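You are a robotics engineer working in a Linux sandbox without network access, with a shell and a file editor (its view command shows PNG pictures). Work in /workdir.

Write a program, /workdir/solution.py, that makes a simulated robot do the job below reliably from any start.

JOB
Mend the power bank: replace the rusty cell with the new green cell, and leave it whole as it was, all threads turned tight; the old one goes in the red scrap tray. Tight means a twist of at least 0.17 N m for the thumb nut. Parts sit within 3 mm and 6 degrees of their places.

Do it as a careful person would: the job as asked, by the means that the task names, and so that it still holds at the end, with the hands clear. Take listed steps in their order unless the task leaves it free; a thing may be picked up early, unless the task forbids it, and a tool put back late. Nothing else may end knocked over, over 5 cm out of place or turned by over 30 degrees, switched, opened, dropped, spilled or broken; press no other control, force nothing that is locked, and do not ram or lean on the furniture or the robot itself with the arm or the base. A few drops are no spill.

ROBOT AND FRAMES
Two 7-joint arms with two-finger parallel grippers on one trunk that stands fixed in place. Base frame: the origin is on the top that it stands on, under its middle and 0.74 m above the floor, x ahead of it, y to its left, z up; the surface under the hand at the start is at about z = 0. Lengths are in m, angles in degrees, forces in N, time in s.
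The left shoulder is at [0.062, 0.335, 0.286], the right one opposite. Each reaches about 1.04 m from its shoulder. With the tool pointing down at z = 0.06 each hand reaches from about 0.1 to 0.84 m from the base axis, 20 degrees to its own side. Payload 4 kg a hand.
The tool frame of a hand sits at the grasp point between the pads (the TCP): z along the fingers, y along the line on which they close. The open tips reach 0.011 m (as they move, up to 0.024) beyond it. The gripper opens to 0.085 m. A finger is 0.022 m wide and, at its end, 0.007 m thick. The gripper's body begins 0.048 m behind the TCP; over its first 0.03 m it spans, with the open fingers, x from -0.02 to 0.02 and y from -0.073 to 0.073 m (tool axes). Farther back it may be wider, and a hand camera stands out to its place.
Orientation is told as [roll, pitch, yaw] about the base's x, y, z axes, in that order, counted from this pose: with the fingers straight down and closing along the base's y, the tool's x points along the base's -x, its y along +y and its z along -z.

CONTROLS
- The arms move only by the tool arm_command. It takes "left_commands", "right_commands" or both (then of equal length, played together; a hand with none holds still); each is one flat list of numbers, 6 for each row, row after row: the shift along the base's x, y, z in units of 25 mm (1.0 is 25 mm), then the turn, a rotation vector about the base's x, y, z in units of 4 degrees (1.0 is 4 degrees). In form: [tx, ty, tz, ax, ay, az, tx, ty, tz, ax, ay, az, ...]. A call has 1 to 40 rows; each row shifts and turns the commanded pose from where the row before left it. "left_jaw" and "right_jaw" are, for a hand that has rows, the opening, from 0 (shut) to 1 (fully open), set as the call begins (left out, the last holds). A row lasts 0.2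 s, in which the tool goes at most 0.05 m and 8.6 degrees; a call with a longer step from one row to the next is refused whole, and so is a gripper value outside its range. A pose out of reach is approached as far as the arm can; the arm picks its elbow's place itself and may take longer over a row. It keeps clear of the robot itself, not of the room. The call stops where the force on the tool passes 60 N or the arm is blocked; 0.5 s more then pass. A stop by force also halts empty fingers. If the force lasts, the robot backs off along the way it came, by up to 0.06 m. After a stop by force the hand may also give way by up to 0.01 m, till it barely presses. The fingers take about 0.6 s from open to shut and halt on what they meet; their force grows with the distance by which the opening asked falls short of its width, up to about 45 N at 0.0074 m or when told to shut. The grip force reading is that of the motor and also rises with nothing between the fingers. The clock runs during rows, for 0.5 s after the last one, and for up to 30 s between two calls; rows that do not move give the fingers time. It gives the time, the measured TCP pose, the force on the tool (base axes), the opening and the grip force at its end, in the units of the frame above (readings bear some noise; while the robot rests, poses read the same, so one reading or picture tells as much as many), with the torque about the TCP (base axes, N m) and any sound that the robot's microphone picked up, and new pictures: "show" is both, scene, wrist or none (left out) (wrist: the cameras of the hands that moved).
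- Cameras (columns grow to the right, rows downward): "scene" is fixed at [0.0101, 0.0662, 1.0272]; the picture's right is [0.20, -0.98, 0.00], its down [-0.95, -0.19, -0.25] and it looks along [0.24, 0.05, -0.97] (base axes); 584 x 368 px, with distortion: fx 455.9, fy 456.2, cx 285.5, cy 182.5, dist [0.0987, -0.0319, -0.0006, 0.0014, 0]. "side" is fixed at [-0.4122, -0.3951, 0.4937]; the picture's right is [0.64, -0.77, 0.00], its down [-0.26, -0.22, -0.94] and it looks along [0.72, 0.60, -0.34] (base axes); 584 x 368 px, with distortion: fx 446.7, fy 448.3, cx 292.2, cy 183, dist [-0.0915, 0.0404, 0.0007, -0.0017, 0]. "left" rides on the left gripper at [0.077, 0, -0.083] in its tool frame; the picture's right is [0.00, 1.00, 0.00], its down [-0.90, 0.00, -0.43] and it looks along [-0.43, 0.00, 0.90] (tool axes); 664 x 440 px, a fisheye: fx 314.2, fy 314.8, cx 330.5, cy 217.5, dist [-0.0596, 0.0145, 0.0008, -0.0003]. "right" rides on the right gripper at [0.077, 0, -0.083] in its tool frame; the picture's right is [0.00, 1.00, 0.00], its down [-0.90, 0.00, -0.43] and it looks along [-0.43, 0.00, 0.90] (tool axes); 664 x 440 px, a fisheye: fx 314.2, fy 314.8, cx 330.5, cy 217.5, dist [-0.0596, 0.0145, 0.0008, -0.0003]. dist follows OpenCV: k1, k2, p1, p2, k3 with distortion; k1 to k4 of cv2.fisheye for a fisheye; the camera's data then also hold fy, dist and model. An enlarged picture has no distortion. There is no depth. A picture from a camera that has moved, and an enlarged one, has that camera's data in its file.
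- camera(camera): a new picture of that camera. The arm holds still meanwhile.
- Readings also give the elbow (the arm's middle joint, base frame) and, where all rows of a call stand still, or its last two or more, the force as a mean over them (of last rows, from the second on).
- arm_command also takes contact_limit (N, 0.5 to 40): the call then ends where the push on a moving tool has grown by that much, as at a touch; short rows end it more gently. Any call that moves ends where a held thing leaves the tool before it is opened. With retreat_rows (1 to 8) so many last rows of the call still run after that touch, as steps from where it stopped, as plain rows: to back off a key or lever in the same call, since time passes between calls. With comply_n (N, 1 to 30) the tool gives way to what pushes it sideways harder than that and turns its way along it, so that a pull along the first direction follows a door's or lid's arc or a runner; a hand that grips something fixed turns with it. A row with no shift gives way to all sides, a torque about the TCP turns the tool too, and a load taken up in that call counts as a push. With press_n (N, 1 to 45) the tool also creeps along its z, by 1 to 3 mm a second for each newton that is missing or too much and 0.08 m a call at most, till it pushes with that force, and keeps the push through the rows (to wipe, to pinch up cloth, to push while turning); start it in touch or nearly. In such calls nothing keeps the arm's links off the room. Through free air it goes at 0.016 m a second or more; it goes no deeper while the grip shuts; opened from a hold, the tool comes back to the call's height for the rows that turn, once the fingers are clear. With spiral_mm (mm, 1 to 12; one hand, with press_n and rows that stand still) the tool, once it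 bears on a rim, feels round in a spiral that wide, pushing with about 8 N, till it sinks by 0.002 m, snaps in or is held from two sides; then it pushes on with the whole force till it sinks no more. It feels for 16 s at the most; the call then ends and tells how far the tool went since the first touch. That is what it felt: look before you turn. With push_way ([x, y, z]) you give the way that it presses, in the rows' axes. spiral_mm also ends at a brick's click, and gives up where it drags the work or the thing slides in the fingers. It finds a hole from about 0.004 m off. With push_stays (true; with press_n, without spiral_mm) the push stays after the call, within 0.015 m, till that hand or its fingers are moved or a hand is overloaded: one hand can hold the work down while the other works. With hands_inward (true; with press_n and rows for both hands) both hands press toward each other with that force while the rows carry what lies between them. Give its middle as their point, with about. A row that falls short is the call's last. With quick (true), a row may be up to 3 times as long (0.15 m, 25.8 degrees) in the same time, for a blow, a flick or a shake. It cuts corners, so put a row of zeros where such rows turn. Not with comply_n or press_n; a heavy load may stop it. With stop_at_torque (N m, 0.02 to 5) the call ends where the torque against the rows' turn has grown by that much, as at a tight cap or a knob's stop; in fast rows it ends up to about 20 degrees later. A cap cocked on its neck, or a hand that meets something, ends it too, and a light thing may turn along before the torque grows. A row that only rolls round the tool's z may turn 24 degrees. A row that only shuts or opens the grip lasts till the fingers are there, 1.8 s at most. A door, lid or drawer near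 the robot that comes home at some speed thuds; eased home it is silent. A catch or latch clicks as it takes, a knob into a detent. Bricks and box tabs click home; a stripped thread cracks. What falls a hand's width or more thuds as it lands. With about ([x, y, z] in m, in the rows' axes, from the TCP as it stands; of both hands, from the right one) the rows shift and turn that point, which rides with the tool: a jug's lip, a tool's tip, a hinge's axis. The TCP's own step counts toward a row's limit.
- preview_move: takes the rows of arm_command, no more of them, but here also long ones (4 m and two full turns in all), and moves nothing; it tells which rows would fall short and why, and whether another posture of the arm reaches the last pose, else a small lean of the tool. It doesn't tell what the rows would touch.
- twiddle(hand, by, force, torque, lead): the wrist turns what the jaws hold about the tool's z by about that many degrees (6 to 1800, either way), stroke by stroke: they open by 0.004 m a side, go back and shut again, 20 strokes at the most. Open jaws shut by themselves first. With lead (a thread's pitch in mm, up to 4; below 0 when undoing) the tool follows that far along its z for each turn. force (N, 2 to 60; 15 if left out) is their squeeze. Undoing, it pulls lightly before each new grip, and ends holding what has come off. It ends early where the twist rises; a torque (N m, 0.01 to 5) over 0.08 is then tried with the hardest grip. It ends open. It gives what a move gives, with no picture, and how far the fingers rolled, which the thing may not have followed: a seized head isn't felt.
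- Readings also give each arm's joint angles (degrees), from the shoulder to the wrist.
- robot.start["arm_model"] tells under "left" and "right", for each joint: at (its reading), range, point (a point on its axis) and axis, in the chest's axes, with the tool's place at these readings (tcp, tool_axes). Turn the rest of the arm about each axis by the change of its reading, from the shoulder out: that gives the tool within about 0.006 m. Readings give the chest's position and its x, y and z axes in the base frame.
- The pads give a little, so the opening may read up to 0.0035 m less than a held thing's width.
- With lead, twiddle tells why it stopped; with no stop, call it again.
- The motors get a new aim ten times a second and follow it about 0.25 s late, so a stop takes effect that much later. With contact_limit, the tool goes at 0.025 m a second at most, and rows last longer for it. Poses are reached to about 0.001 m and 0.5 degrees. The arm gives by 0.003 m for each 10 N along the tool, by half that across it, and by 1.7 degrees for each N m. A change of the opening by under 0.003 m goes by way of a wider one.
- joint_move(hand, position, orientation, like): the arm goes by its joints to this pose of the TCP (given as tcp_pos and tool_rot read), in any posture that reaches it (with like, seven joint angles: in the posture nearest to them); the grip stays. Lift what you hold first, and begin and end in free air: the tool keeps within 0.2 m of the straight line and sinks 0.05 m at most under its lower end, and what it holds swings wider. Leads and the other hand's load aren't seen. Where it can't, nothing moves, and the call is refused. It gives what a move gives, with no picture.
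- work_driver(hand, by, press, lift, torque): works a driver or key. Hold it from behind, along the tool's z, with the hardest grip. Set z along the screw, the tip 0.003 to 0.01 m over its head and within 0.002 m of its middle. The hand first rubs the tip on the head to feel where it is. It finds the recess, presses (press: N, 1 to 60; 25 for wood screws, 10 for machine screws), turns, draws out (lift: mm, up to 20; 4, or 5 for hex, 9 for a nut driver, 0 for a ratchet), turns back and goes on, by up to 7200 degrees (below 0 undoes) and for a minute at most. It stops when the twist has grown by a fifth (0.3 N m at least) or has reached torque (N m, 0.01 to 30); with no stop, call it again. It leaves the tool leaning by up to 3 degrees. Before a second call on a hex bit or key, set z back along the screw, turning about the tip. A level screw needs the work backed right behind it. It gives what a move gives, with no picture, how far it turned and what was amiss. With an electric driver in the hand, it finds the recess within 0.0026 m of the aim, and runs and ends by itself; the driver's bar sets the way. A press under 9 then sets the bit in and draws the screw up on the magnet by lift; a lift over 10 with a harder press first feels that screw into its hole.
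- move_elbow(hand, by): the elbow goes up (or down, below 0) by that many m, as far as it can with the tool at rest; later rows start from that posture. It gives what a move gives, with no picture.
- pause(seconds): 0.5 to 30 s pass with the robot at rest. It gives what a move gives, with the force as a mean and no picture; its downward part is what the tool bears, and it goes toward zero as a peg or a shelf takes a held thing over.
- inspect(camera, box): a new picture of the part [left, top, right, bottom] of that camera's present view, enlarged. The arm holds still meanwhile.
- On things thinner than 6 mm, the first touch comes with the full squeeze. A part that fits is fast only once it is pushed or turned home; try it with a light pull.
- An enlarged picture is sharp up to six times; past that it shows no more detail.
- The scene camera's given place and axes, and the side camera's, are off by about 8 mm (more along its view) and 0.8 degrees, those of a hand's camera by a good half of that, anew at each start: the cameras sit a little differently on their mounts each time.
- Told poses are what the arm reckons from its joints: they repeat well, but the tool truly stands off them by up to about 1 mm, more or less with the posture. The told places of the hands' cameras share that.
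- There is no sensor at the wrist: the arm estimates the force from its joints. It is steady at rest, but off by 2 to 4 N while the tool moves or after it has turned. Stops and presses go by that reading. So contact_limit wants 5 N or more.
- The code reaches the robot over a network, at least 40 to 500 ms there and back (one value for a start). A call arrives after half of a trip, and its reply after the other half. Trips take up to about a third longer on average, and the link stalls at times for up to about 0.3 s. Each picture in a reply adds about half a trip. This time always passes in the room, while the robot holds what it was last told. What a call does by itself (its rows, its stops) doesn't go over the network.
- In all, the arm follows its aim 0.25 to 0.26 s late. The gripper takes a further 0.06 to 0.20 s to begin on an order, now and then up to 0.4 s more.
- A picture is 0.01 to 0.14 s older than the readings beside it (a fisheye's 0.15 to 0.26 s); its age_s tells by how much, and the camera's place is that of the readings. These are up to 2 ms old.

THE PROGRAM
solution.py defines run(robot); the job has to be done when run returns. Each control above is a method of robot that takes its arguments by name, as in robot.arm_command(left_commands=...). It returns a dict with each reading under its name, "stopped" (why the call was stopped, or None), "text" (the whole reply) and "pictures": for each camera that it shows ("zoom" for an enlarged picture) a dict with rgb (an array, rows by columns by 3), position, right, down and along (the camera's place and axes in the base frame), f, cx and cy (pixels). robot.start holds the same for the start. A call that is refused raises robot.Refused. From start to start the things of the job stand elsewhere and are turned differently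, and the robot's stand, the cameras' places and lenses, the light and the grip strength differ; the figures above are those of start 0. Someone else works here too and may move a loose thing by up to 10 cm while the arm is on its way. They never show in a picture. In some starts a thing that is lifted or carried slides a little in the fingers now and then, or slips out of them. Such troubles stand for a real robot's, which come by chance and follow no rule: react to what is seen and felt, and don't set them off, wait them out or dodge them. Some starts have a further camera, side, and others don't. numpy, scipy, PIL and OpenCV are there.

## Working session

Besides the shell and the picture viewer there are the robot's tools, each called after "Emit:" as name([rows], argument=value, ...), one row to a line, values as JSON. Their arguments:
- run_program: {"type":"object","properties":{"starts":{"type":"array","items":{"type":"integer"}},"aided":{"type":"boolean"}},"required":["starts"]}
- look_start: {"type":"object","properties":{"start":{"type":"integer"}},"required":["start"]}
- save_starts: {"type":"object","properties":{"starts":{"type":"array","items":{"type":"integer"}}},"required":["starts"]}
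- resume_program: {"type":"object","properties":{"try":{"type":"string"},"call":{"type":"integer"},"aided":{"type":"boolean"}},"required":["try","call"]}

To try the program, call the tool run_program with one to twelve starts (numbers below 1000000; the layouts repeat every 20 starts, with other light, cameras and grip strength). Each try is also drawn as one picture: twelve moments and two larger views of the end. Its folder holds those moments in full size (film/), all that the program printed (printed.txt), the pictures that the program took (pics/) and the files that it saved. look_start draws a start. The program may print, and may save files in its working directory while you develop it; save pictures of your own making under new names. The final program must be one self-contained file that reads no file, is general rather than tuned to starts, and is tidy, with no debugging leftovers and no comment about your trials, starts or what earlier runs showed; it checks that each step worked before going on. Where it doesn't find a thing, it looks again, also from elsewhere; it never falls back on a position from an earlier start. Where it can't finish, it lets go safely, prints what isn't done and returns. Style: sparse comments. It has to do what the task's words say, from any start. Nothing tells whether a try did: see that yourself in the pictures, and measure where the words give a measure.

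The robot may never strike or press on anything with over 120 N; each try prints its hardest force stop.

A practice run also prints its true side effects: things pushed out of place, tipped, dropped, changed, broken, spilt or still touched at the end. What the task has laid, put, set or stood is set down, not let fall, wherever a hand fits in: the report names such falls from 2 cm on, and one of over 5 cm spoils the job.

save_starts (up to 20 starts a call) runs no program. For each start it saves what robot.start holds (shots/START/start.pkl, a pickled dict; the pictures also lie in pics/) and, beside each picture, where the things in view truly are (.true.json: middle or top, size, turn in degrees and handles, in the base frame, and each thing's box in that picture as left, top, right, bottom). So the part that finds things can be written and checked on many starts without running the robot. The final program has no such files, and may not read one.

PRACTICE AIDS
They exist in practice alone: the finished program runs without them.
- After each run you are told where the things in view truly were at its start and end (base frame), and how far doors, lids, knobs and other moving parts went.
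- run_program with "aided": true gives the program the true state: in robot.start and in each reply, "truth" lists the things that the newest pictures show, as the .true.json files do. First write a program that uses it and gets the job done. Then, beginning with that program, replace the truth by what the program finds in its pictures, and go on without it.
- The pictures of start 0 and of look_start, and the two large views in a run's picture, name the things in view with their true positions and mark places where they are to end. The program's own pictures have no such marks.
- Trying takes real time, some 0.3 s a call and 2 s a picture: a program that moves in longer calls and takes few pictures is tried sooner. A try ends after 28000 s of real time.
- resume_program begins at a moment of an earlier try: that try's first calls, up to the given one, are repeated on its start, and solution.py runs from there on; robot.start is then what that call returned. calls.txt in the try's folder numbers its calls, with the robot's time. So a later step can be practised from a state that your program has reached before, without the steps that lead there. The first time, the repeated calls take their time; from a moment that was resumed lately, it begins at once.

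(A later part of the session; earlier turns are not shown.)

```bash
cd /workdir && cat src/2_things.py src/3_hand.py
```

```text
# ---------------------------------------------------------------- the things of the job

STUD_OFFSET = .068
STUD_TOP = .108
CELL_PITCH = .0225
CELL_TOP = .081
HOOD_TOP = .0985
BANK_TOP = .112
TRAY_FLOOR = .004
THREAD_PITCH_MM = .8


UPRIGHT, LYING = np.eye(3), spin('y', 90)
FLIPPED = pose(axes=spin('x', 180))


@dataclass(frozen=True, eq=False)
class Kind:
    solid: np.ndarray
    colours: str
    seat: float = 0.      # height of its middle in the bank
    rise: float = 0.      # height of the TCP over its middle when gripped
    width: float = 0.
    opening: float = 0.
    round: bool = False
    foot: float = 0.      # how far it reaches below its solid
    pivot: float = 0.     # height over its middle of the point that a leaning hand aims at

    @property
    def size(self):
        return norm(self.solid, axis=1).max()

    @property
    def marks(self):
        return [(self.solid, self.colours)]


HOOD = Kind(block(.16, .044, .0465), 'yellow', .07525, .022, .044, .062)
BOARD = Kind(block(.148, .028, .002), 'blue', .083, .026, .016, .03, foot=.001)
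NUT = Kind(lathe((.0124, -.0065), (.0124, .0055), (.0114, .0065)), 'black', .105, .0195, .0245, .04, True)
CELL = Kind(lathe((.0092, -.0325), (.0092, .0305), (.0085, .0315)), 'green white', .0485, .034, .018, .036, True,
            pivot=.021)
RUSTY = replace(CELL, colours='tarnished')
TRAY = Kind(block(.119, .089, .024), 'red')
RING = lathe((.0079, 0))
HELD_CELL = [(lathe((.0091, -.0325), (.0091, -.005)), 'green'), (RING + (0, 0, .0315), 'grey')]
STUD = lathe((.0025, HOOD_TOP - STUD_TOP), (.0025, -.002), (.0015, 0))


@dataclass(eq=False)
class Thing:
    name: str
    kind: Kind
    pose: np.ndarray = None
    settled: bool = True  # known to rest squarely

    @property
    def corners(self):
        return apply(self.pose, self.kind.solid)

    @property
    def top(self):
        return self.corners[:, 2].max()

    @property
    def bottom(self):
        return self.corners[:, 2].min()


def resting_height(kind, axes=UPRIGHT):
    return kind.foot - (kind.solid @ axes[2]).min()


def facing_as(frame, earlier):
    """Of a thing's two like headings, the one nearer to that which it had earlier."""
    if earlier is not None and frame[:3, 0] @ earlier[:3, 0] < 0:
        return frame @ pose(axes=spin('z', 180))
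    return frame


def blobs(view, colours):
    mask = (view.score(colours) > .5) * view.clear
    mask = cv2.morphologyEx(mask, cv2.MORPH_CLOSE, np.ones((5, 5), np.uint8))
    contours, _ = cv2.findContours(mask, cv2.RETR_EXTERNAL, cv2.CHAIN_APPROX_SIMPLE)
    hulls = [cv2.convexHull(contour).astype(np.float32) for contour in contours]
    return [hull for hull in hulls if cv2.contourArea(hull) > 25]


def middle(polygon):
    moments = cv2.moments(polygon)
    return np.array([moments['m10'], moments['m01']]) / moments['m00']


def sightings(view, kind, axes, height):
    """Yield (likeness, pose) for blobs that look like the kind, posed so at that height."""
    upright_and_round = kind.round and abs(axes[2, 2]) > .9
    for hull in blobs(view, kind.colours.replace(' white', '')):
        area, spot = cv2.contourArea(hull), view.on_plane(middle(hull), height)
        if norm(spot[:2]) > .8 or spot[0] < -.03:
            continue
        matches = []
        for turn in [0] if upright_and_round else range(0, 180, 10):
            frame = pose(spot, spin('z', turn) @ axes)
            shape = cv2.convexHull(view.silhouette(kind.solid, frame))
            size = cv2.contourArea(shape)
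            if not area / 4 < size < area * 4:
                break
            common = cv2.intersectConvexConvex(hull, shape)[0]
            matches.append((common / (area + size - common), frame, shape))
        if matches:
            overlap, frame, shape = max(matches, key=lambda match: match[0])
            around = middle(shape) + (shape[:, 0] - middle(shape)) * 1.5
            setting = sample(view.score('table red'), around).mean()
            if overlap > .45 and (setting > .3 or height > .04):
                yield overlap + setting / 2, frame


# ---------------------------------------------------------------- the room

class Room:
    """Upper bounds for the height of what stands on the table, on a grid.

    A line of sight that ends on bare table shows that nothing stands in its way."""

    STEP = .01
    CORNER = np.array([-.15, -.75, 0])
    SHAPE = (95, 151, 46)
    TALLEST = .34

    def __init__(self):
        self.height = np.full(self.SHAPE[:2], self.TALLEST)
        self.points = np.moveaxis(np.indices(self.SHAPE), 0, -1) * self.STEP + self.CORNER

    def carve(self, view):
        patches, _ = ndimage.label((cv2.blur(view.score('table'), (5, 5)) > .8) * view.clear)
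        bare = ((patches > 0) & (np.bincount(patches.ravel())[patches] > 4000)).astype(np.float32)
        for points in np.moveaxis(self.points[:, :, :int(self.TALLEST / self.STEP):2], 2, 0):
            level = points[0, 0, 2]
            open_to_view = sample(bare, view.project(points)) > .5
            self.height[open_to_view & (self.height > level)] = level

    def footprint(self, corners, margin):
        cells = (corners[:, 1::-1] - self.CORNER[1::-1]) / self.STEP
        hull = (cv2.convexHull(cells.astype(np.float32)) * 16).astype(np.int32)
        inside = cv2.fillConvexPoly(np.zeros(self.SHAPE[:2], np.uint8), hull, 1, shift=4)
        return ndimage.distance_transform_edt(inside == 0, self.STEP) <= margin

    def cap(self, corners, margin, height):
        self.height[self.footprint(corners, margin) & (self.height > height)] = height

    def fill(self, corners, height):
        self.height[self.footprint(corners, 0) & (self.height < height)] = height

    def space(self, solids):
        """A function that gives points' distance to the nearest obstacle, these solids included."""
        height = self.height.copy()
        for corners in solids:
            inside = self.footprint(corners, 0)
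            height[inside] = np.maximum(height[inside], corners[:, 2].max())
        filled = (self.points[..., 2] < height[..., None] + self.STEP / 2) & (height[..., None] > 0)
        distance = ndimage.distance_transform_edt(~filled, self.STEP)
        return lambda points: ndimage.map_coordinates(
            distance, np.moveaxis((points - self.CORNER) / self.STEP, -1, 0), order=1, mode='nearest')


# ---------------------------------------------------------------- the hands

DOWN = np.diag([1., -1., -1.])
SAFE_HEIGHT = .39
FINGERTIPS = box((-.011, .011), (-.012, .012), [.0237])


def downward(position, turn):
    """A tool pose with the fingers down and the camera on the side that turn points to."""
    return pose(position, spin('z', turn) @ DOWN)


def at_least(tool, height):
    return shifted(tool, z=max(height - tool[2, 3], 0))


def backed(tool, distance):
    return tool @ pose((0, 0, -distance))


def lean_of(tool):
    return 180 - tilt(tool)


def turn_of(tool):
    return bearing(tool[:3, 1]) + 90


def gripper_balls(opening):
    """Balls (x, y, z, radius) that cover gripper, camera and wrist, in the tool frame."""
    half = opening / 2
    side = np.array([(0, half + .003, .013, .011), (0, half + .006, -.006, .014),
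                     (0, half + .014, -.028, .018), (0, .046, -.06, .025)])
    trunk = [(0, 0, -.09, .04), (0, 0, -.14, .045), (0, 0, -.2, .05), (0, 0, -.26, .05), (.075, 0, -.095, .032)]
    return np.vstack([side, side * (1, -1, 1, 1), trunk])


class Hand:
    def __init__(self, robot, side):
        self.robot, self.side = robot, side
        self.reading = robot.start
        model = robot.start['arm_model'][side]
        self.shoulder = np.add(model['point'][1], robot.start['chest position'])
        self.upper_arm, self.forearm, self.length = norm(np.diff([*model['point'][1::2], model['tcp']], axis=0), axis=1)
        self.sense = -np.sign(np.dot(model['axis'][6], model['tool_axes'][2]))
        self.eye = Eye()
        self.parked = False
        self.held_width = None

    def call(self, control, **arguments):
        self.reading = getattr(self.robot, control)(**arguments)
        if self.held_width and self.opening < self.held_width - .006:
            raise Trouble('the load slipped out of the fingers')
        return self.reading['stopped']

    def read(self, name):
        return self.reading[f'{self.side}_{name}']

    @property
    def tool(self):
        axes = Rotation.from_euler('xyz', self.read('tool_rot'), degrees=True).as_matrix()
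        return pose(self.read('tcp_pos'), axes @ spin('z', 180) @ DOWN)

    @property
    def opening(self):
        return self.read('grip_width')

    def wrist(self, tool):
        return tool[:3, 3] - self.length * tool[:3, 2] - self.shoulder

    def twist(self, tool):
        """About the angle that the last joint takes at that pose."""
        return wrap(turn_of(tool) - bearing(self.wrist(tool)))

    def bend(self, tool):
        """About the angle between forearm and fingers at that pose, with the elbow up."""
        wrist = self.wrist(tool)
        cosine = (self.forearm ** 2 + wrist @ wrist - self.upper_arm ** 2) / (2 * self.forearm * norm(wrist))
        slope = np.arcsin(wrist[2] / norm(wrist)) - np.arccos(np.clip(cosine, -1, 1))
        forearm = spin('z', bearing(wrist)) @ (np.cos(slope), 0, np.sin(slope))
        return np.degrees(np.arccos(np.clip(forearm @ tool[:3, 2], -1, 1)))

    def reaches(self, tool):
        wrist = self.wrist(tool)
        return (.262 < norm(wrist) < .715 and norm(wrist[:2]) > .17
                and abs(self.twist(tool)) < 125 and self.bend(tool) < 110)

    def look(self):
        picture = self.robot.camera(camera=self.side)['pictures'][self.side]
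        return View(picture, self.eye, self.tool, self.opening)

    def zoom(self, view, point, radius):
        half = max(radius * view.focal[0] / norm(point - view.camera[:3, 3]), 56)
        centre = np.clip(view.project(point), half, np.array(view.clear.shape[::-1]) - half)
        window = [int(value) for value in (*(centre - half), *(centre + half))]
        picture = self.robot.inspect(camera=self.side, box=window)['pictures']['zoom']
        return View(picture, self.eye, self.tool, self.opening)

    def send(self, steps, **options):
        """Play steps (shift in m, turn in degrees); gives why the arm stopped, if it did."""
        rows = np.array(steps) / [.025, .025, .025, 4, 4, 4]
        for first in range(0, len(rows), 40):
            commands = {f'{self.side}_commands': rows[first:first + 40].ravel().tolist()}
            if self.call('arm_command', **commands, **options):
                break
        return self.reading['stopped']

    def jaws(self, opening):
        self.held_width = None
        self.send([np.zeros(6)] * 2, **{f'{self.side}_jaw': min(opening / .085, 1.)})

    def route(self, goal, pace, start=None):
        """Poses on the way to the goal; far ways bend round the shoulder."""
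        start = self.tool if start is None else start
        ends = [end[:3, 3] - self.shoulder for end in (start, goal)]
        sweep = wrap(bearing(ends[1]) - bearing(ends[0]))
        wanted = self.twist(goal) - self.sense * self.read('joint angles')[6] + sweep
        turn = wrap(turn_of(goal) - turn_of(start))
        if abs(turn) > 30:
            turn = wanted + wrap(turn - wanted)
        lean = Rotation.from_matrix(start[:3, :3].T @ spin('z', -turn) @ goal[:3, :3]).as_rotvec()
        shift = spin('z', -sweep) @ ends[1] - ends[0]
        length = norm(shift) + abs(np.radians(sweep)) * max(norm(end[:2]) for end in ends)
        count = int(np.ceil(max(length / pace, (abs(turn) + np.degrees(norm(lean))) / 8, 1)))
        return [pose(self.shoulder + spin('z', sweep * s) @ (ends[0] + shift * s),
                     spin('z', turn * s) @ start[:3, :3] @ Rotation.from_rotvec(lean * s).as_matrix())
                for s in np.linspace(0, 1, count + 1)]

    def attempt(self, goal, pace, **options):
        poses = self.route(goal, pace)
        steps = [difference(after, before) for before, after in zip(poses, poses[1:])]
        return self.send(steps + [np.zeros(6)] * 2, **options)

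    def error(self, goal):
        miss = difference(goal, self.tool)
        return norm(miss[:3]) + norm(miss[3:]) / 1000

    def move(self, goal, pace=.04, within=.004):
        """Move through free air."""
        for _ in range(2):
            if stopped := self.attempt(goal, pace):
                raise Trouble(f'the {self.side} arm stopped: {stopped}')
            if self.error(goal) < within:
                return
        raise Trouble(f'the {self.side} arm fell short')

    def align(self, goal):
        """Come to the goal finely; always from above, so that the joints' play lies one way."""
        self.move(goal, .02)
        hop, rest = np.array([0, 0, .004, 0, 0, 0]), np.zeros(6)
        for _ in range(3):
            miss = difference(goal, self.tool)
            if norm(miss[:2]) < .0004 and norm(miss[3:]) < .4:
                return
            self.send([hop + miss * .7, rest, -hop, rest])

    def touch(self, goal, force, pace=.005):
        """Move until the goal is reached or the tool meets something; gives why it stopped."""
        return self.attempt(goal, pace, contact_limit=force)

    def lift(self, height, pace=.04):
        if height > self.tool[2, 3] + .002:
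            self.move(at_least(self.tool, height), pace, .008)

    def roll(self, degrees):
        """Turn about the fingers' axis, anticlockwise as seen from above."""
        count = int(np.ceil(abs(degrees) / 20))
        if stopped := self.send([np.r_[0, 0, 0, -self.tool[:3, 2] * degrees / count]] * count):
            raise Trouble(f'the {self.side} wrist stopped: {stopped}')

    def tuck(self, heading):
        """Swing high and close round the shoulder to that heading."""
        self.lift(SAFE_HEIGHT)
        for angle in bearing(self.tool[:3, 3] - self.shoulder), heading:
            spot = self.shoulder + spin('z', angle) @ (.21, 0, .44 - self.shoulder[2])
            self.move(downward(spot, angle), within=.03)

    def park(self):
        if not self.parked:
            self.tuck(100 * np.sign(self.shoulder[1]))
            self.parked = True

    def wake(self):
        if self.parked:
            self.tuck(-30 * np.sign(self.shoulder[1]))
            self.parked = False
```

```bash
cd /workdir && cat src/4_work.py
```

```text
# ---------------------------------------------------------------- seeing and getting about

TRUNK = [box((-.1, .082), (-.025, .025), (0, .12)), box((-.046, .046), (-.046, .046), (0, .07)),
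         box((-.04, .02), (-.02, .02), (0, .44))]
SURVEY = [(.33, .18), (.36, 0), (.27, -.16)]
LOWEST_TRAVEL = .105


class Scout:
    """Looks for things, and moves a hand clear of them."""

    def __init__(self, robot):
        self.hands = [Hand(robot, 'right'), Hand(robot, 'left')]
        self.hand = None
        self.room = Room()
        self.bank = None
        self.hood, self.board = Thing('hood', HOOD), Thing('contact board', BOARD)
        self.nuts = [Thing('first thumb nut', NUT), Thing('second thumb nut', NUT)]
        self.cell, self.rusty, self.tray = Thing('new cell', CELL), Thing('rusty cell', RUSTY), Thing('tray', TRAY)
        self.things = [self.hood, self.board, *self.nuts, self.cell, self.rusty, self.tray]
        self.load = self.hold = None

    def on_bank(self, frame):
        along, across, up = (inv(self.bank) @ frame)[:3, 3]
        return abs(along) < .085 and abs(across) < .045 and up > .04

    def space(self, *but):
        solids = TRUNK + [lathe((.05, 0), (.05, .36)) + hand.shoulder * (1, 1, 0) for hand in self.hands]
        if self.bank is not None:
            solids.append(apply(self.bank, box((-.08, .08), (-.022, .022), (0, BANK_TOP))))
        return self.room.space(solids + [thing.corners for thing in self.things
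                                         if thing.pose is not None and thing not in (self.load, *but)])

    def clearances(self, space, tool, opening):
        balls = gripper_balls(opening)
        if self.load:
            corners = apply(self.hold, self.load.kind.solid)
            points = np.vstack([corners[::max(len(corners) // 12, 1)], self.hold[:3, 3]])
            points = np.vstack([points, (points + points[::-1]) / 2, (points + np.roll(points, 4, 0)) / 2])
            balls = np.vstack([balls, np.c_[points, np.zeros(len(points))]])
        return space(apply(tool, balls[:, :3])) - balls[:, 3]

    def travel(self, goal):
        """Go to the goal, as low as the things on the way allow."""
        hand, space = self.hand, self.space()
        for height in np.arange(LOWEST_TRAVEL, SAFE_HEIGHT + .01, .01):
            start, end = at_least(hand.tool, height), at_least(goal, height)
            room = np.array([self.clearances(space, tool, hand.opening) for tool in hand.route(end, .015, start)])
            ends = np.minimum(room[0], room[-1])
            ends[len(gripper_balls(0)):] = ends[:3] = ends[4:7] = 1
            if np.all(room > np.minimum(ends - .003, .01)):
                break
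        pace = .025 if self.load else .04
        hand.lift(start[2, 3], pace)
        hand.move(end, pace)
        if end[2, 3] > goal[2, 3]:
            hand.move(goal, pace)

    def look(self):
        view = self.hand.look()
        self.room.carve(view)
        return view

    def look_from(self, tool):
        """Take a picture from that pose, or from the nearest one above it that is free and in reach."""
        space = self.space()
        raised = [shifted(tool, z=rise) for rise in np.arange(0, max(SAFE_HEIGHT - tool[2, 3], 0) + .01, .02)]
        options = [tool for tool in raised if self.hand.reaches(tool)]
        if not options:
            raise Trouble('a place to look from is out of reach')
        self.travel(min(options, key=lambda tool: tool[2, 3] / 4 - min(
            self.clearances(space, tool, self.hand.opening).min(), .01)))
        return self.look()

    def look_down_on(self, spot, height, twists):
        """A picture from right over a spot, with the first of the wrist's twists that is in reach, or none."""
        for twist in twists:
            tool = downward((*spot[:2], height), bearing(spot - self.hand.shoulder) + twist) @ pose((-.077, 0, 0))
            if self.hand.reaches(tool) or self.hand.reaches(at_least(tool, .3)):
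                return [self.look_from(tool)]
        return []

    def look_round(self, spot, height, radius):
        """Pictures of a spot from several sides."""
        views = []
        for twist in -110, 0, 110:
            aside = spin('z', bearing(spot - self.hand.shoulder) + twist) @ (radius, 0, 0)
            views += self.look_down_on(spot + aside, height, (twist, twist / 2, 100, -100))
        return views

    def survey(self):
        """Pictures of the whole work area."""
        self.hand.lift(min(SAFE_HEIGHT, self.hand.tool[2, 3] + .1))
        return [self.look_from(downward((x, y * np.sign(self.hand.shoulder[1]), SAFE_HEIGHT), 0)) for x, y in SURVEY]

    def use(self, hand):
        """Work with this hand from now on; the other one gets out of the way."""
        if hand is not self.hand:
            for other in self.hands:
                if other is not hand:
                    other.park()
            hand.wake()
            self.hand = hand
        if self.bank is not None and not hand.eye.calibrated:
            self.calibrate(self.survey(), self.hood.pose[2, 3])

    def calibrate(self, views, height):
        """Find the hood at that height, and from pictures all round it how the camera sits on the hand."""
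        hand, hood = self.hand, self.hood

        def adjust(views, reach):
            mount, start = hand.eye.mount, hood.pose
            step, quality = fit(
                views, HOOD.marks,
                lambda step: [view.camera @ inv(view.told @ nudged(mount, step[:6])) @ nudged(start, step[6:])
                              for view in views], (.007, .007, .008, .6, .6, .6, .015, .015, 0, 0, 0, 6), reach)
            hand.eye.mount, hood.pose = nudged(mount, step[:6]), nudged(start, step[6:])
            return quality

        found = [item for view in views for item in sightings(view, HOOD, UPRIGHT, height)]
        if not found:
            raise Trouble('the hood is not to be seen')
        hood.pose = facing_as(max(found, key=lambda item: item[0])[1], hood.pose)
        hand.jaws(.085)
        adjust(views, .02)
        close = []
        for twist, rise in (-110, .17), (-100, .07), (-45, .09), (0, .07), (10, .17), (50, .09), (105, .07), (110, .17):
            turn = bearing(hood.pose[:3, 3] - hand.shoulder) + twist
            along = .06 * np.cos(np.radians(turn - bearing(hood.pose[:, 0])))
            close += self.look_down_on(apply(hood.pose, (along, 0, 0)), hood.top + rise, [twist])
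            adjust(views + close, .025)
        if len(close) < 4 or np.median(adjust(close, .004)) < .55:
            hand.eye.mount = pose()
            raise Trouble('the pictures of the hood do not agree')
        hand.eye.calibrated = True
        return views + close

    def measure(self, thing, views, frame, reach):
        """Fit the thing near that pose; gives its pose, whether it rests squarely, and the fit's quality."""
        kind = thing.kind
        turn = 0 if kind.round and abs(frame[2, 2]) > .9 else 6
        square, fair = refine(views, kind.marks, frame, (reach, reach, .0007, 0, 0, turn), reach)
        if fair.mean() < .7:
            askew, better = refine(views, kind.marks, frame, (reach, reach, .006, 7, 7, turn), reach)
            if better.mean() > fair.mean() + .2:
                return askew, False, better
        return square, True, fair

    def candidates(self, thing, views):
        """Yield (merit, pose, whether it rests squarely) for what looks like the thing in the pictures."""
        kind = thing.kind
        others = [other.pose[:3, 3] for other in self.things if other is not thing and other.pose is not None]
        for view in views:
            for axes in (UPRIGHT, LYING) if kind.round else (UPRIGHT,):
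                for likeness, frame in sightings(view, kind, axes, resting_height(kind, axes)):
                    frame, square, quality = self.measure(thing, views, frame, .01)
                    quality = np.sort(quality)[-2:].mean()
                    if quality > .5 and all(norm(frame[:3, 3] - other) > .01 for other in others):
                        far = 0 if thing.pose is None else apart(frame, thing.pose)
                        yield likeness + 2 * quality - 2 * far, frame, square

    def search(self, thing, views=()):
        """Find a thing that is not where it was thought to be."""
        def nearby():
            return [] if thing.pose is None else self.look_round(thing.pose[:3, 3], .2, .06)

        for take_pictures in (lambda: views), nearby, self.survey:
            if found := list(self.candidates(thing, take_pictures())):
                _, frame, thing.settled = max(found, key=lambda item: item[0])
                self.note(thing, facing_as(frame, thing.pose))
                if thing.kind is NUT or thing.kind is CELL and tilt(frame) > 45:
                    self.tell_ends(thing)
                return
        raise Trouble(f'the {thing.name} is not to be seen')

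    def tell_ends(self, thing):
        """See which way round a thing lies: a cell's top has a button, a nut's underside a hole."""
        kind, marked = thing.kind, 0
        for side in 1, -1:
            outward = side * thing.pose[:3, 2]
            turn = bearing(outward) - bearing(thing.pose[:3, 3] - self.hand.shoulder)
            twists = sorted(range(-120, 121, 30), key=lambda twist: abs(wrap(twist - turn)))
            if outward[2] < -.5:
                continue
            for view in self.look_down_on(thing.pose[:3, 3] + .1 * outward, thing.top + .08, twists):
                close = self.hand.zoom(view, thing.pose[:3, 3], kind.size * 1.3)
                frame, *_ = self.measure(thing, [close], thing.pose, .003)
                marked += side * (close.contrast(frame @ pose((0, 0, side * kind.solid[:, 2].max()))) - .4)
        if (marked > 0) == (kind is NUT):
            thing.pose = thing.pose @ FLIPPED

    def note(self, thing, frame):
        thing.pose = frame
        if thing.bottom < .01:
            self.room.cap(thing.corners, .015, 0)

    def close_views(self, tool, top, back):
        """Two pictures over a thing of that height, the last from right behind the tool pose."""
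        hover = backed(tool, max(top + .06, LOWEST_TRAVEL) - tool[2, 3])
        return [self.look_from(hover @ pose((-shift, 0, 0))) for shift in (back, 0)]

    def confirm(self, thing, views):
        """Measure the thing's pose; gives whether it was about where it was thought to be."""
        expected = thing.pose
        frame, square, quality = self.measure(thing, views, expected, .006)
        if quality.min() < .3 or quality.mean() < .45:
            self.search(thing, views)
            return False
        thing.settled &= square
        self.note(thing, frame)
        return apart(frame, expected) < .01

    def locate(self, thing, tool):
        return self.confirm(thing, self.close_views(tool, thing.top, .055 if thing.kind.round else .025))


# ---------------------------------------------------------------- taking and putting

class Carrier(Scout):
    """Takes things up and sets them down."""

    def awkwardness(self, hand, space, tool, opening):
        balls = gripper_balls(opening)
        over_table = apply(tool, balls[-5:, :3])[:, 2] - balls[-5:, 3]
        if over_table.min() < .008 or not (hand.reaches(tool) and hand.reaches(backed(tool, .07))):
            return np.inf
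        crowding = np.sum(np.maximum(.025 - self.clearances(space, tool, opening)[:len(balls)], 0) ** 2)
        stretch = max(abs(norm(hand.wrist(tool)) - .48) - .18, 0)
        leaning = (lean_of(tool) / 14) ** 2 + 4 * (lean_of(tool) > 8)
        return crowding * 1e4 + stretch * 50 + leaning + (hand.twist(tool) / 110) ** 2

    def changeover(self, hand):
        return 0 if hand is self.hand else 8 if hand.eye.calibrated else 60

    def grips(self, thing):
        """Yield ways to grip the thing: its own frame, and the tool's pose in that frame."""
        kind, axis = thing.kind, thing.pose[:3, 2]
        if not kind.round:
            for turn in 0, 180:
                yield thing.pose, pose((0, 0, kind.rise), spin('z', turn) @ DOWN)
            return
        toppled = 8 < tilt(thing.pose) < 172
        hemmed_in = kind is not NUT and self.on_bank(thing.pose)
        first = bearing(axis if toppled else self.bank[:, 0])
        for turn in first + np.arange(0, 360, 180 if toppled or hemmed_in else 15):
            heading = spin('z', turn)
            slope = np.degrees(np.arctan2(axis @ heading[:, 0], axis[2]))
            frame = pose(thing.pose[:3, 3], heading @ spin('y', slope))
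            for lean in 0, -15, 15, -30, 30, -45, 45:
                tool = backed(pose(apply(frame, (0, 0, kind.pivot)), heading @ spin('y', lean) @ DOWN),
                              kind.rise - kind.pivot)
                too_low = thing.bottom + .002 - apply(tool, FINGERTIPS)[:, 2].min()
                grip = inv(frame) @ shifted(tool, z=max(too_low, 0))
                too_low = .002 - resting_height(kind) - apply(grip, FINGERTIPS)[:, 2].min()
                yield frame, shifted(grip, z=max(too_low, 0) * (abs(slope) < 120))

    def choose_grip(self, thing, goals):
        """Pick the hand, and the tool's pose on the thing, that suit both taking and putting it."""
        opening, space, cleared = thing.kind.opening, self.space(thing), self.space(thing, self.tray)
        options = [(self.awkwardness(hand, space, frame @ grip, opening) + self.changeover(hand), hand, frame, grip)
                   for frame, grip in self.grips(thing) for hand in self.hands]
        best = np.inf, None, None, None
        for cost, hand, frame, grip in sorted(options, key=lambda option: option[0]):
            if cost < best[0]:
                cost += min(extra + self.awkwardness(hand, cleared, goal @ grip, opening) for extra, goal in goals)
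                best = min(best, (cost, hand, frame, grip), key=lambda option: option[0])
        _, hand, frame, grip = best
        if hand is None:
            raise Trouble(f'the {thing.name} or its place is out of reach')
        thing.pose = frame
        self.use(hand)
        return grip

    def open_for(self, thing):
        self.hand.lift(LOWEST_TRAVEL)
        self.hand.jaws(thing.kind.opening)

    def close_on(self, thing, tool):
        hand = self.hand
        hand.align(backed(tool, thing.top + .036 - tool[2, 3]))
        if hand.touch(tool, 9) and hand.tool[2, 3] > tool[2, 3] + .003:
            raise Trouble(f'the fingers met something over the {thing.name}')
        hand.jaws(0)
        if abs(hand.opening - thing.kind.width + .001) > .004:
            raise Trouble(f'the fingers missed the {thing.name}')

    def take_hold(self, thing, hold):
        self.load, self.hold, self.hand.held_width = thing, hold, self.hand.opening
        self.hold[1, 3] = 0

    def take(self, thing, goals):
        """Grip the thing in a way that suits one of the goals; gives whether it was where it was thought to be."""
        grip = self.choose_grip(thing, goals)
        self.open_for(thing)
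        if not self.locate(thing, thing.pose @ grip):
            return False
        self.close_on(thing, thing.pose @ grip)
        self.take_hold(thing, inv(self.hand.tool) @ thing.pose)
        return True

    def fetch(self, thing, goals):
        """Take the thing for one of the goals; one that lies awry is first set straight, by quarter turns."""
        for _ in range(8):
            straight = thing is self.rusty or thing.settled and tilt(thing.pose) < 45
            if self.take(thing, goals if straight else self.waiting_places(thing)):
                if straight and not (thing.kind is NUT and lean_of(self.hold) > 4):
                    return
                self.set_aside()
        raise Trouble(f'the {thing.name} does not stay put')

    @property
    def carried(self):
        return self.hand.tool @ self.hold

    def raise_load(self):
        """Lift the load straight off what it rests on."""
        hand = self.hand
        height = BANK_TOP + .012 if self.on_bank(self.carried) else .03
        rise = height - apply(self.carried, self.load.kind.solid)[:, 2].min()
        if rise > .002 and (stopped := hand.touch(shifted(hand.tool, z=rise), 20)):
            raise Trouble(f'the {self.load.name} does not come away: {stopped}')

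    def check_hold(self):
        """See how the load sits in the fingers; gives the picture, with the load blanked out."""
        kind, view = self.load.kind, self.look()
        close = self.hand.zoom(view, self.carried[:3, 3], 1.2 * kind.size) if kind.round else view
        marks = HELD_CELL if kind in (CELL, RUSTY) else kind.marks
        spread = np.array((.002, .0005, .003, 0, 4, 0) if kind.round else (.003, .001, .003, .7, 4, 1))
        (step, still), (slide, slid) = [
            fit([close], marks, lambda step: [view.tool @ nudged(self.hold, step)], spread * share, .008 * share)
            for share in (.15, 1)]
        if slid > max(still + .08, .38):
            self.hold = nudged(self.hold, slide)
        elif still > .3:
            self.hold = nudged(self.hold, step)
        view.cover(kind.solid * 1.15, self.carried)
        return view

    def bring(self, goal, clearance):
        """Carry the load to that height over its goal; gives a picture from there."""
        self.raise_load()
        self.travel(shifted(goal, z=clearance) @ inv(self.hold))
        return self.check_hold()

    def gap(self, goal):
        return self.carried[2, 3] - goal[2, 3]

    def let_go(self, goal):
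        hand, thing = self.hand, self.load
        hand.jaws(thing.kind.opening)
        self.load, thing.settled = None, True
        self.note(thing, goal)
        hand.move(backed(hand.tool, max(thing.top + .04 - hand.tool[2, 3], .03)), .012)

    def choose_goal(self, goals):
        space, hand = self.space(self.tray), self.hand
        costs = [extra + self.awkwardness(hand, space, goal @ inv(self.hold), self.load.kind.opening)
                 + abs(wrap(turn_of(goal @ inv(self.hold)) - turn_of(hand.tool))) / 180 for extra, goal in goals]
        if min(costs) == np.inf:
            raise Trouble(f'the place for the {self.load.name} is out of reach')
        return goals[int(np.argmin(costs))][1]

    def lower(self, goal):
        """Set the load down at the goal that it hangs over."""
        hand = self.hand
        hand.move(shifted(goal, z=self.gap(goal)) @ inv(self.hold), .012)
        if not hand.touch(shifted(goal, z=-.008) @ inv(self.hold), 6, .004) or abs(self.gap(goal)) > .007:
            self.room.fill(apply(goal, self.load.kind.solid), .07)
            raise Trouble(f'the {self.load.name} did not come to rest')
        self.let_go(goal)

    def set_aside(self):
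        goal = self.choose_goal(self.waiting_places(self.load))
        self.bring(goal, .04)
        self.lower(goal)

    def waiting_places(self, thing):
        """Poses on bare table near the bank for a thing to wait at, with a cost each."""
        kind, space = thing.kind, self.space(thing)
        grid = np.stack(np.meshgrid(np.arange(.08, .6, .02), np.arange(-.45, .46, .02), [0]), -1).reshape(-1, 3)
        cramped = sum(np.maximum(abs(norm((grid - hand.shoulder)[:, :2], axis=1) - .46) - .15, 0) for hand in self.hands)
        length, width, _ = kind.solid.max(0)
        footprint = box(np.linspace(-length, length, 9), np.linspace(-width, width, 3), [0])
        spots = []
        for turn in [0] if kind.round else range(0, 180, 30):
            room = space(grid[:, None] + footprint @ spin('z', turn).T).min(axis=1)
            cost = 5 * norm(grid - self.bank[:3, 3], axis=1) + 10 * cramped + 3000 * np.maximum(.06 - room, 0) ** 2
            spots += [(cost[i], grid[i], turn) for i in np.argsort(cost)[:40] if room[i] > .02]
        spots = [(cost, spot, spin('z', turn + more)) for cost, spot, turn in sorted(spots, key=lambda spot: spot[0])[:40]
                 for more in range(0, 360, 30 if kind.round else 180)]
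        if not spots:
            raise Trouble(f'there is no room for the {thing.name}')
        places = [(cost, pose(spot + (0, 0, resting_height(kind)), turned)) for cost, spot, turned in spots]
        if kind.round and tilt(thing.pose) > 45:
            # A half-way rest on its side is good only if the hand can stand the thing up from there.
            slanting = pose((0, 0, kind.pivot), spin('y', -60)) @ pose((0, 0, .02), DOWN)
            for cost, spot, turned in spots:
                frame = pose(spot + (0, 0, resting_height(kind, LYING)), turned @ LYING)
                places.append((cost + 35 + self.awkwardness(self.hand, space, frame @ slanting, kind.opening), frame))
        return places

    def recover(self):
        """After trouble: set down what is still held, or find what was lost, and get the hand clear."""
        hand, thing = self.hand, self.load
        if thing and hand.opening > thing.kind.width - .006:
            self.set_aside()
        elif hand:
            if thing:
                thing.pose = pose((*self.carried[:2, 3], resting_height(thing.kind)), spin('z', bearing(self.carried[:, 0])))
                self.load = None
            hand.jaws(min(max(hand.opening + .016, .036), .085))
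            hand.lift(max(hand.tool[2, 3], BANK_TOP + .04), .015)
            if thing:
                hand.jaws(.085)
                self.search(thing)
```

```bash
cd /workdir && cat src/5_job.py; cat dev/build.py
```

```text
# ---------------------------------------------------------------- the job

STROKE = 220
TIGHT = .27
NUT_ENTRY = .0048
TRIES = 5


class Job(Carrier):
    slot = None

    def seat(self, kind, along=0.):
        return self.bank @ pose((along, 0, kind.seat))

    def find_parts(self):
        self.use(self.hands[0])
        views = self.survey()
        if self.bank is None:
            pictures = self.calibrate(views, HOOD.seat)
            self.room = Room()
            for view in pictures:
                self.room.carve(view)
            self.bank = shifted(self.hood.pose, z=-HOOD.seat)
            self.room.cap(self.hood.corners, .03, BANK_TOP)
            self.board.pose = self.seat(BOARD)
            for nut, side in zip(self.nuts, (1, -1)):
                nut.pose = self.seat(NUT, side * STUD_OFFSET)
        self.search(self.tray, views)
        self.search(self.cell, views)

    # ------------------------------------------------------------ opening

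    def turn_nut(self, degrees, strokes, grip):
        """Turn the gripped nut in long strokes of the wrist; ends open."""
        hand = self.hand
        axis = hand.tool
        for stroke in range(strokes):
            if stroke:
                hand.roll(-degrees)
                hand.move(shifted(axis, z=stroke * degrees / 360 * THREAD_PITCH_MM / 1000))
                hand.jaws(grip)
            hand.roll(degrees)
            hand.jaws(.033)

    def over_stud(self, frame, twist):
        return downward(frame[:3, 3] + (0, 0, NUT.rise), bearing(frame[:3, 3] - self.hand.shoulder) + twist)

    def on_stud(self, nut):
        return any(norm((nut.pose - self.seat(NUT, side * STUD_OFFSET))[:3, 3]) < .007 for side in (1, -1))

    def grip_on_stud(self, nut, twist):
        space = self.space(nut)
        self.use(min(self.hands, key=lambda hand: self.changeover(hand) + self.awkwardness(
            hand, space, downward(nut.pose[:3, 3] + (0, 0, NUT.rise), bearing(nut.pose[:3, 3] - hand.shoulder)),
            NUT.opening)))
        self.open_for(nut)
        if not self.locate(nut, self.over_stud(nut.pose, twist)):
            raise Trouble(f'the {nut.name} is not on its stud')
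        self.close_on(nut, self.over_stud(nut.pose, twist))

    def unscrew(self, nut):
        if not self.on_stud(nut):
            return self.lay_aside(nut)
        self.grip_on_stud(nut, -STROKE / 2)
        hand = self.hand
        self.turn_nut(STROKE, 8, 0)
        hand.roll(-STROKE / 2)
        for _ in range(3):
            if 'come off' in (hand.call('twiddle', hand=hand.side, by=-900, lead=-THREAD_PITCH_MM, force=25) or ''):
                break
        else:
            raise Trouble(f'the {nut.name} does not come off')
        hand.jaws(0)
        self.take_hold(nut, inv(pose((0, 0, NUT.rise), DOWN)))
        self.set_aside()

    def lay_aside(self, thing):
        for _ in range(4):
            if thing.settled and thing.bottom < .01:
                return
            if self.take(thing, self.waiting_places(thing)):
                return self.set_aside()
        raise Trouble(f'the {thing.name} does not stay put')

    # ------------------------------------------------------------ the cells

    def read_cells(self):
        """Measure the bank by its cells' white rings; gives the pictures and the rings' heights by slot."""
        ends = [self.seat(CELL) @ pose((0, 0, CELL.rise), spin('z', turn) @ DOWN) for turn in (0, 180)]
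        self.hand.lift(LOWEST_TRAVEL)
        self.hand.jaws(.06)
        views = self.close_views(min(ends, key=lambda tool: abs(self.hand.twist(tool))), BANK_TOP - .01, .05)
        rings = {}
        for slot in range(-2, 3):
            expected = self.bank @ pose((slot * CELL_PITCH, 0, CELL_TOP - .001))
            frame, quality = refine(views, [(RING, 'white')], expected, (.002, .002, .002, 0, 0, 0), .004)
            if quality.min() > .55:
                rings[slot] = frame[:3, 3]
        if len(rings) < 3:
            raise Trouble('the cells are not to be seen')
        direction, centre = np.polyfit(list(rings), list(rings.values()), 1)
        self.bank = pose(centre * (1, 1, 0), spin('z', bearing(direction)))
        return views, {slot: ring[2] for slot, ring in rings.items()}

    def rust_by_slot(self):
        views, _ = self.read_cells()
        top = lathe((.003, CELL_TOP), (.006, CELL_TOP))
        return {slot: np.nanmean([view.share('rust', apply(self.bank, top + (slot * CELL_PITCH, 0, 0)))
                                  for view in views]) for slot in range(-2, 3)}

    @property
    def socket(self):
        return self.seat(CELL, self.slot * CELL_PITCH)

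    def locate(self, thing, tool):
        """A cell that stands in the socket is measured by its neighbours."""
        if thing.kind not in (CELL, RUSTY) or apart(thing.pose, self.socket) > .005 or thing.top > CELL_TOP + .02:
            return super().locate(thing, tool)
        self.read_cells()
        thing.pose = pose((*self.socket[:2, 3], thing.pose[2, 3]), thing.pose[:3, :3])
        self.open_for(thing)
        self.travel(backed(tool, BANK_TOP + .04 - tool[2, 3]))
        return True

    def find_rusty_cell(self):
        rust = self.rust_by_slot()
        slot = max(rust, key=rust.get)
        if rust[slot] < .3:
            raise Trouble('no cell looks rusty')
        self.slot = slot
        self.rusty.pose = self.socket

    def tray_places(self):
        floor = self.tray.pose @ pose((0, 0, TRAY_FLOOR - resting_height(TRAY)))
        standing = [(20 * np.hypot(x, y), floor @ pose((x, y, resting_height(RUSTY)), spin('z', turn)))
                    for x in (-.03, 0, .03) for y in (-.015, 0, .015) for turn in range(0, 360, 30)]
        lying = [(3, floor @ pose((0, 0, resting_height(RUSTY, LYING)), spin('z', turn) @ spin('y', slope)))
                 for turn in (0, 180) for slope in (90, -90)]
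        return standing + lying

    def in_tray(self, thing):
        return np.all(abs(apply(inv(self.tray.pose), thing.corners)[:, :2]) < TRAY.solid.max(0)[:2])

    def scrap_rusty_cell(self):
        if self.in_tray(self.rusty):
            return
        self.fetch(self.rusty, self.tray_places())
        for _ in range(3):
            goal = self.choose_goal(self.tray_places())
            if self.confirm(self.tray, [self.bring(goal, .04)]):
                break
        else:
            raise Trouble('the tray does not keep its place')
        grip = inv(self.hold)
        self.lower(goal)
        self.locate(self.rusty, goal @ grip)
        if not self.in_tray(self.rusty):
            raise Trouble('the rusty cell is not in the tray')

    def fit_on(self, goal, entry, slack, spacing, aside=0.):
        """Lower the load into its seat; where it catches at the entry height, try again round about."""
        hand, thing = self.hand, self.load
        clearance = BANK_TOP + .012 - apply(goal, thing.kind.solid)[:, 2].min()
        offsets = [spin('z', angle) @ (spacing, 0, 0) for angle in (0, 180, 60, 240, 120, 300)]
        for offset in [np.zeros(3)] * 2 + offsets:
            self.bring(shifted(goal, *self.bank[:3, 1] * aside), clearance)
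            aim = shifted(goal, *offset)
            hand.move(shifted(aim, z=clearance) @ inv(self.hold))
            if hand.touch(shifted(aim, z=entry + .005) @ inv(self.hold), 10):
                continue
            hand.align(shifted(aim, z=entry + .005) @ inv(self.hold))
            if not thing.kind.round:
                hand.touch(shifted(hand.tool, z=-.011), 10, .003)
                self.check_hold()
                if tilt(self.carried) > 2 or self.gap(goal) > entry - .002:
                    continue
            hand.touch(shifted(hand.tool, z=-self.gap(goal) - .005), 10, .004)
            if self.gap(goal) < slack:
                return
        raise Trouble(f'the {thing.name} does not go into its place')

    def insert_cell(self):
        def sockets():
            return [(0, self.socket @ pose(axes=spin('z', turn))) for turn in (0, 180)]

        if tilt(self.cell.pose) < 45:
            self.choose_grip(self.cell, sockets())
        self.read_cells()
        self.fetch(self.cell, sockets())
        goal = self.choose_goal(sockets())
        self.fit_on(goal, .036, .016, .0018, aside=.022)
        self.let_go(goal)
        _, heights = self.read_cells()
        if abs(heights.get(self.slot, 0) - np.median(list(heights.values()))) > .002:
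            self.cell.pose = shifted(goal, z=.008)
            raise Trouble('the new cell does not stand home in its socket')

    # ------------------------------------------------------------ closing

    def put_back(self, thing, entry, slack):
        def seats():
            return [(0, self.seat(thing.kind)), (8, self.seat(thing.kind) @ pose(axes=spin('z', 180)))]

        self.fetch(thing, seats())
        goal = self.choose_goal(seats())
        self.fit_on(goal, entry, slack, .0013)
        self.let_go(goal)
        views = self.close_views(goal @ inv(self.hold), thing.top, .03)
        thing.pose, quality = refine(views, thing.kind.marks, goal, (.002, .002, .004, 2, 2, 1), .007)
        if quality.min() < .45 or abs(thing.pose[2, 3] - goal[2, 3]) > .0025 or tilt(thing.pose) > 1.5:
            raise Trouble(f'the {thing.name} does not lie home')

    def find_stud(self, seat):
        """The nut's seat, corrected by enlarged pictures of the stud taken past the held nut."""
        hand, views = self.hand, []
        for back in .03, 0:
            view = self.look_from(shifted(seat, z=.04) @ inv(self.hold) @ pose((-back, 0, 0)))
            views.append(hand.zoom(view, seat[:3, 3], .012))
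        tip, quality = refine(views, [(STUD, 'bare')], pose((*seat[:2, 3], STUD_TOP)), (.001, .001, .0004, 0, 0, 0), .002)
        return pose((*tip[:2, 3], NUT.seat), seat[:3, :3]) if quality.min() > .4 else seat

    def set_on_stud(self, nut, side):
        seat = self.seat(NUT, side * STUD_OFFSET)
        self.fetch(nut, [(0, seat @ pose(axes=spin('z', turn))) for turn in range(0, 360, 90)])
        hand = self.hand
        goal = self.over_stud(seat, STROKE / 2) @ pose((0, 0, NUT.rise), DOWN)
        self.bring(goal, .045)
        goal = self.find_stud(goal)
        self.check_hold()
        hand.align(shifted(goal, z=NUT_ENTRY + .009) @ inv(self.hold))
        hand.touch(shifted(hand.tool, z=-.014), 6, .003)
        if self.gap(goal) > NUT_ENTRY + .002:
            hand.send([np.zeros(6)] * 2, press_n=8, spiral_mm=4)
        if abs(self.gap(goal) - NUT_ENTRY) > .0025:
            raise Trouble(f'the {nut.name} does not go onto its stud')
        self.load, nut.pose = None, goal

    def screw_on(self, nut, side):
        if self.on_stud(nut):
            self.grip_on_stud(nut, STROKE / 2)
        else:
            self.set_on_stud(nut, side)
        hand = self.hand
        self.turn_nut(-STROKE, 8, .02)
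        hand.roll(STROKE / 2)
        for _ in range(3):
            stopped = hand.call('twiddle', hand=hand.side, by=720, lead=THREAD_PITCH_MM, torque=TIGHT, force=15)
            if stopped and 'torque' in stopped:
                break
        else:
            raise Trouble(f'the {nut.name} does not come tight')
        hand.jaws(NUT.opening)
        hand.lift(BANK_TOP + .04, .012)

    # ------------------------------------------------------------ all of it

    def steps(self):
        first, second = self.nuts
        return [('find the parts', self.find_parts),
                ('take off the first nut', lambda: self.unscrew(first)),
                ('take off the second nut', lambda: self.unscrew(second)),
                ('lift off the hood', lambda: self.lay_aside(self.hood)),
                ('lift off the contact board', lambda: self.lay_aside(self.board)),
                ('find the rusty cell', self.find_rusty_cell),
                ('put the rusty cell in the tray', self.scrap_rusty_cell),
                ('put in the new cell', self.insert_cell),
                ('put back the contact board', lambda: self.put_back(self.board, .026, .008)),
                ('put back the hood', lambda: self.put_back(self.hood, .012, .003)),
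                ('tighten the first nut', lambda: self.screw_on(first, 1)),
                ('tighten the second nut', lambda: self.screw_on(second, -1))]

    def persist(self, name, step, failures):
        """Do a step, recovering from trouble; gives whether it was done."""
        for attempt in range(TRIES):
            try:
                if attempt:
                    self.recover()
                step()
                return True
            except failures as trouble:
                print(f'Trying to {name}: {trouble}')
        return False

    def withdraw(self):
        if self.hand:
            self.hand.lift(.25)


def run(robot):
    job, failures = Job(robot), (Trouble, robot.Refused)
    steps = job.steps()
    while steps and job.persist(*steps[0], failures):
        steps.pop(0)
    if steps:
        print('Not done:', ', '.join(name for name, _ in steps))
        job.persist('let go', job.recover, failures)
    job.persist('get the hands clear', job.withdraw, failures)
#!/usr/bin/env python3
"""build.py [final] | [from=runs/X:idx] [until=N] [exp=file]"""
import sys,glob,pickle,base64,zlib,subprocess,os
os.chdir('/workdir')
a=dict(x.split('=') if '=' in x else (x,1) for x in sys.argv[1:])
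s=''.join(open(f).read() for f in sorted(glob.glob('src/[1-9]_*.py')))
if 'final' not in a:
    s+=open('dev/harness.py').read()
    if 'from' in a:
        d,i=a['from'].split(':'); raw=open(f'{d}/state_{i}.pkl','rb').read(); st=pickle.loads(raw)
        s+=f"import base64 as _b,zlib as _z\n_STATE=_pk.loads(_z.decompress(_b.b64decode({base64.b64encode(zlib.compress(raw))!r})))\n"
        L=[l.split() for l in open(d+'/calls.txt')]
        print('resume',d,'n',st['n'],'t',st['time'],[' '.join(l[:4]) for l in L if l[0].isdigit() and abs(float(l[1])-st['time'])<.25])
    if 'until' in a: s+=f"_UNTIL={a['until']}\n"
    if 'exp' in a: s+=open(a['exp']).read()
open('solution.py','w').write(s)
subprocess.run([sys.executable,'-c','import solution'],check=True); print(s.count('\n'),'lines')
```

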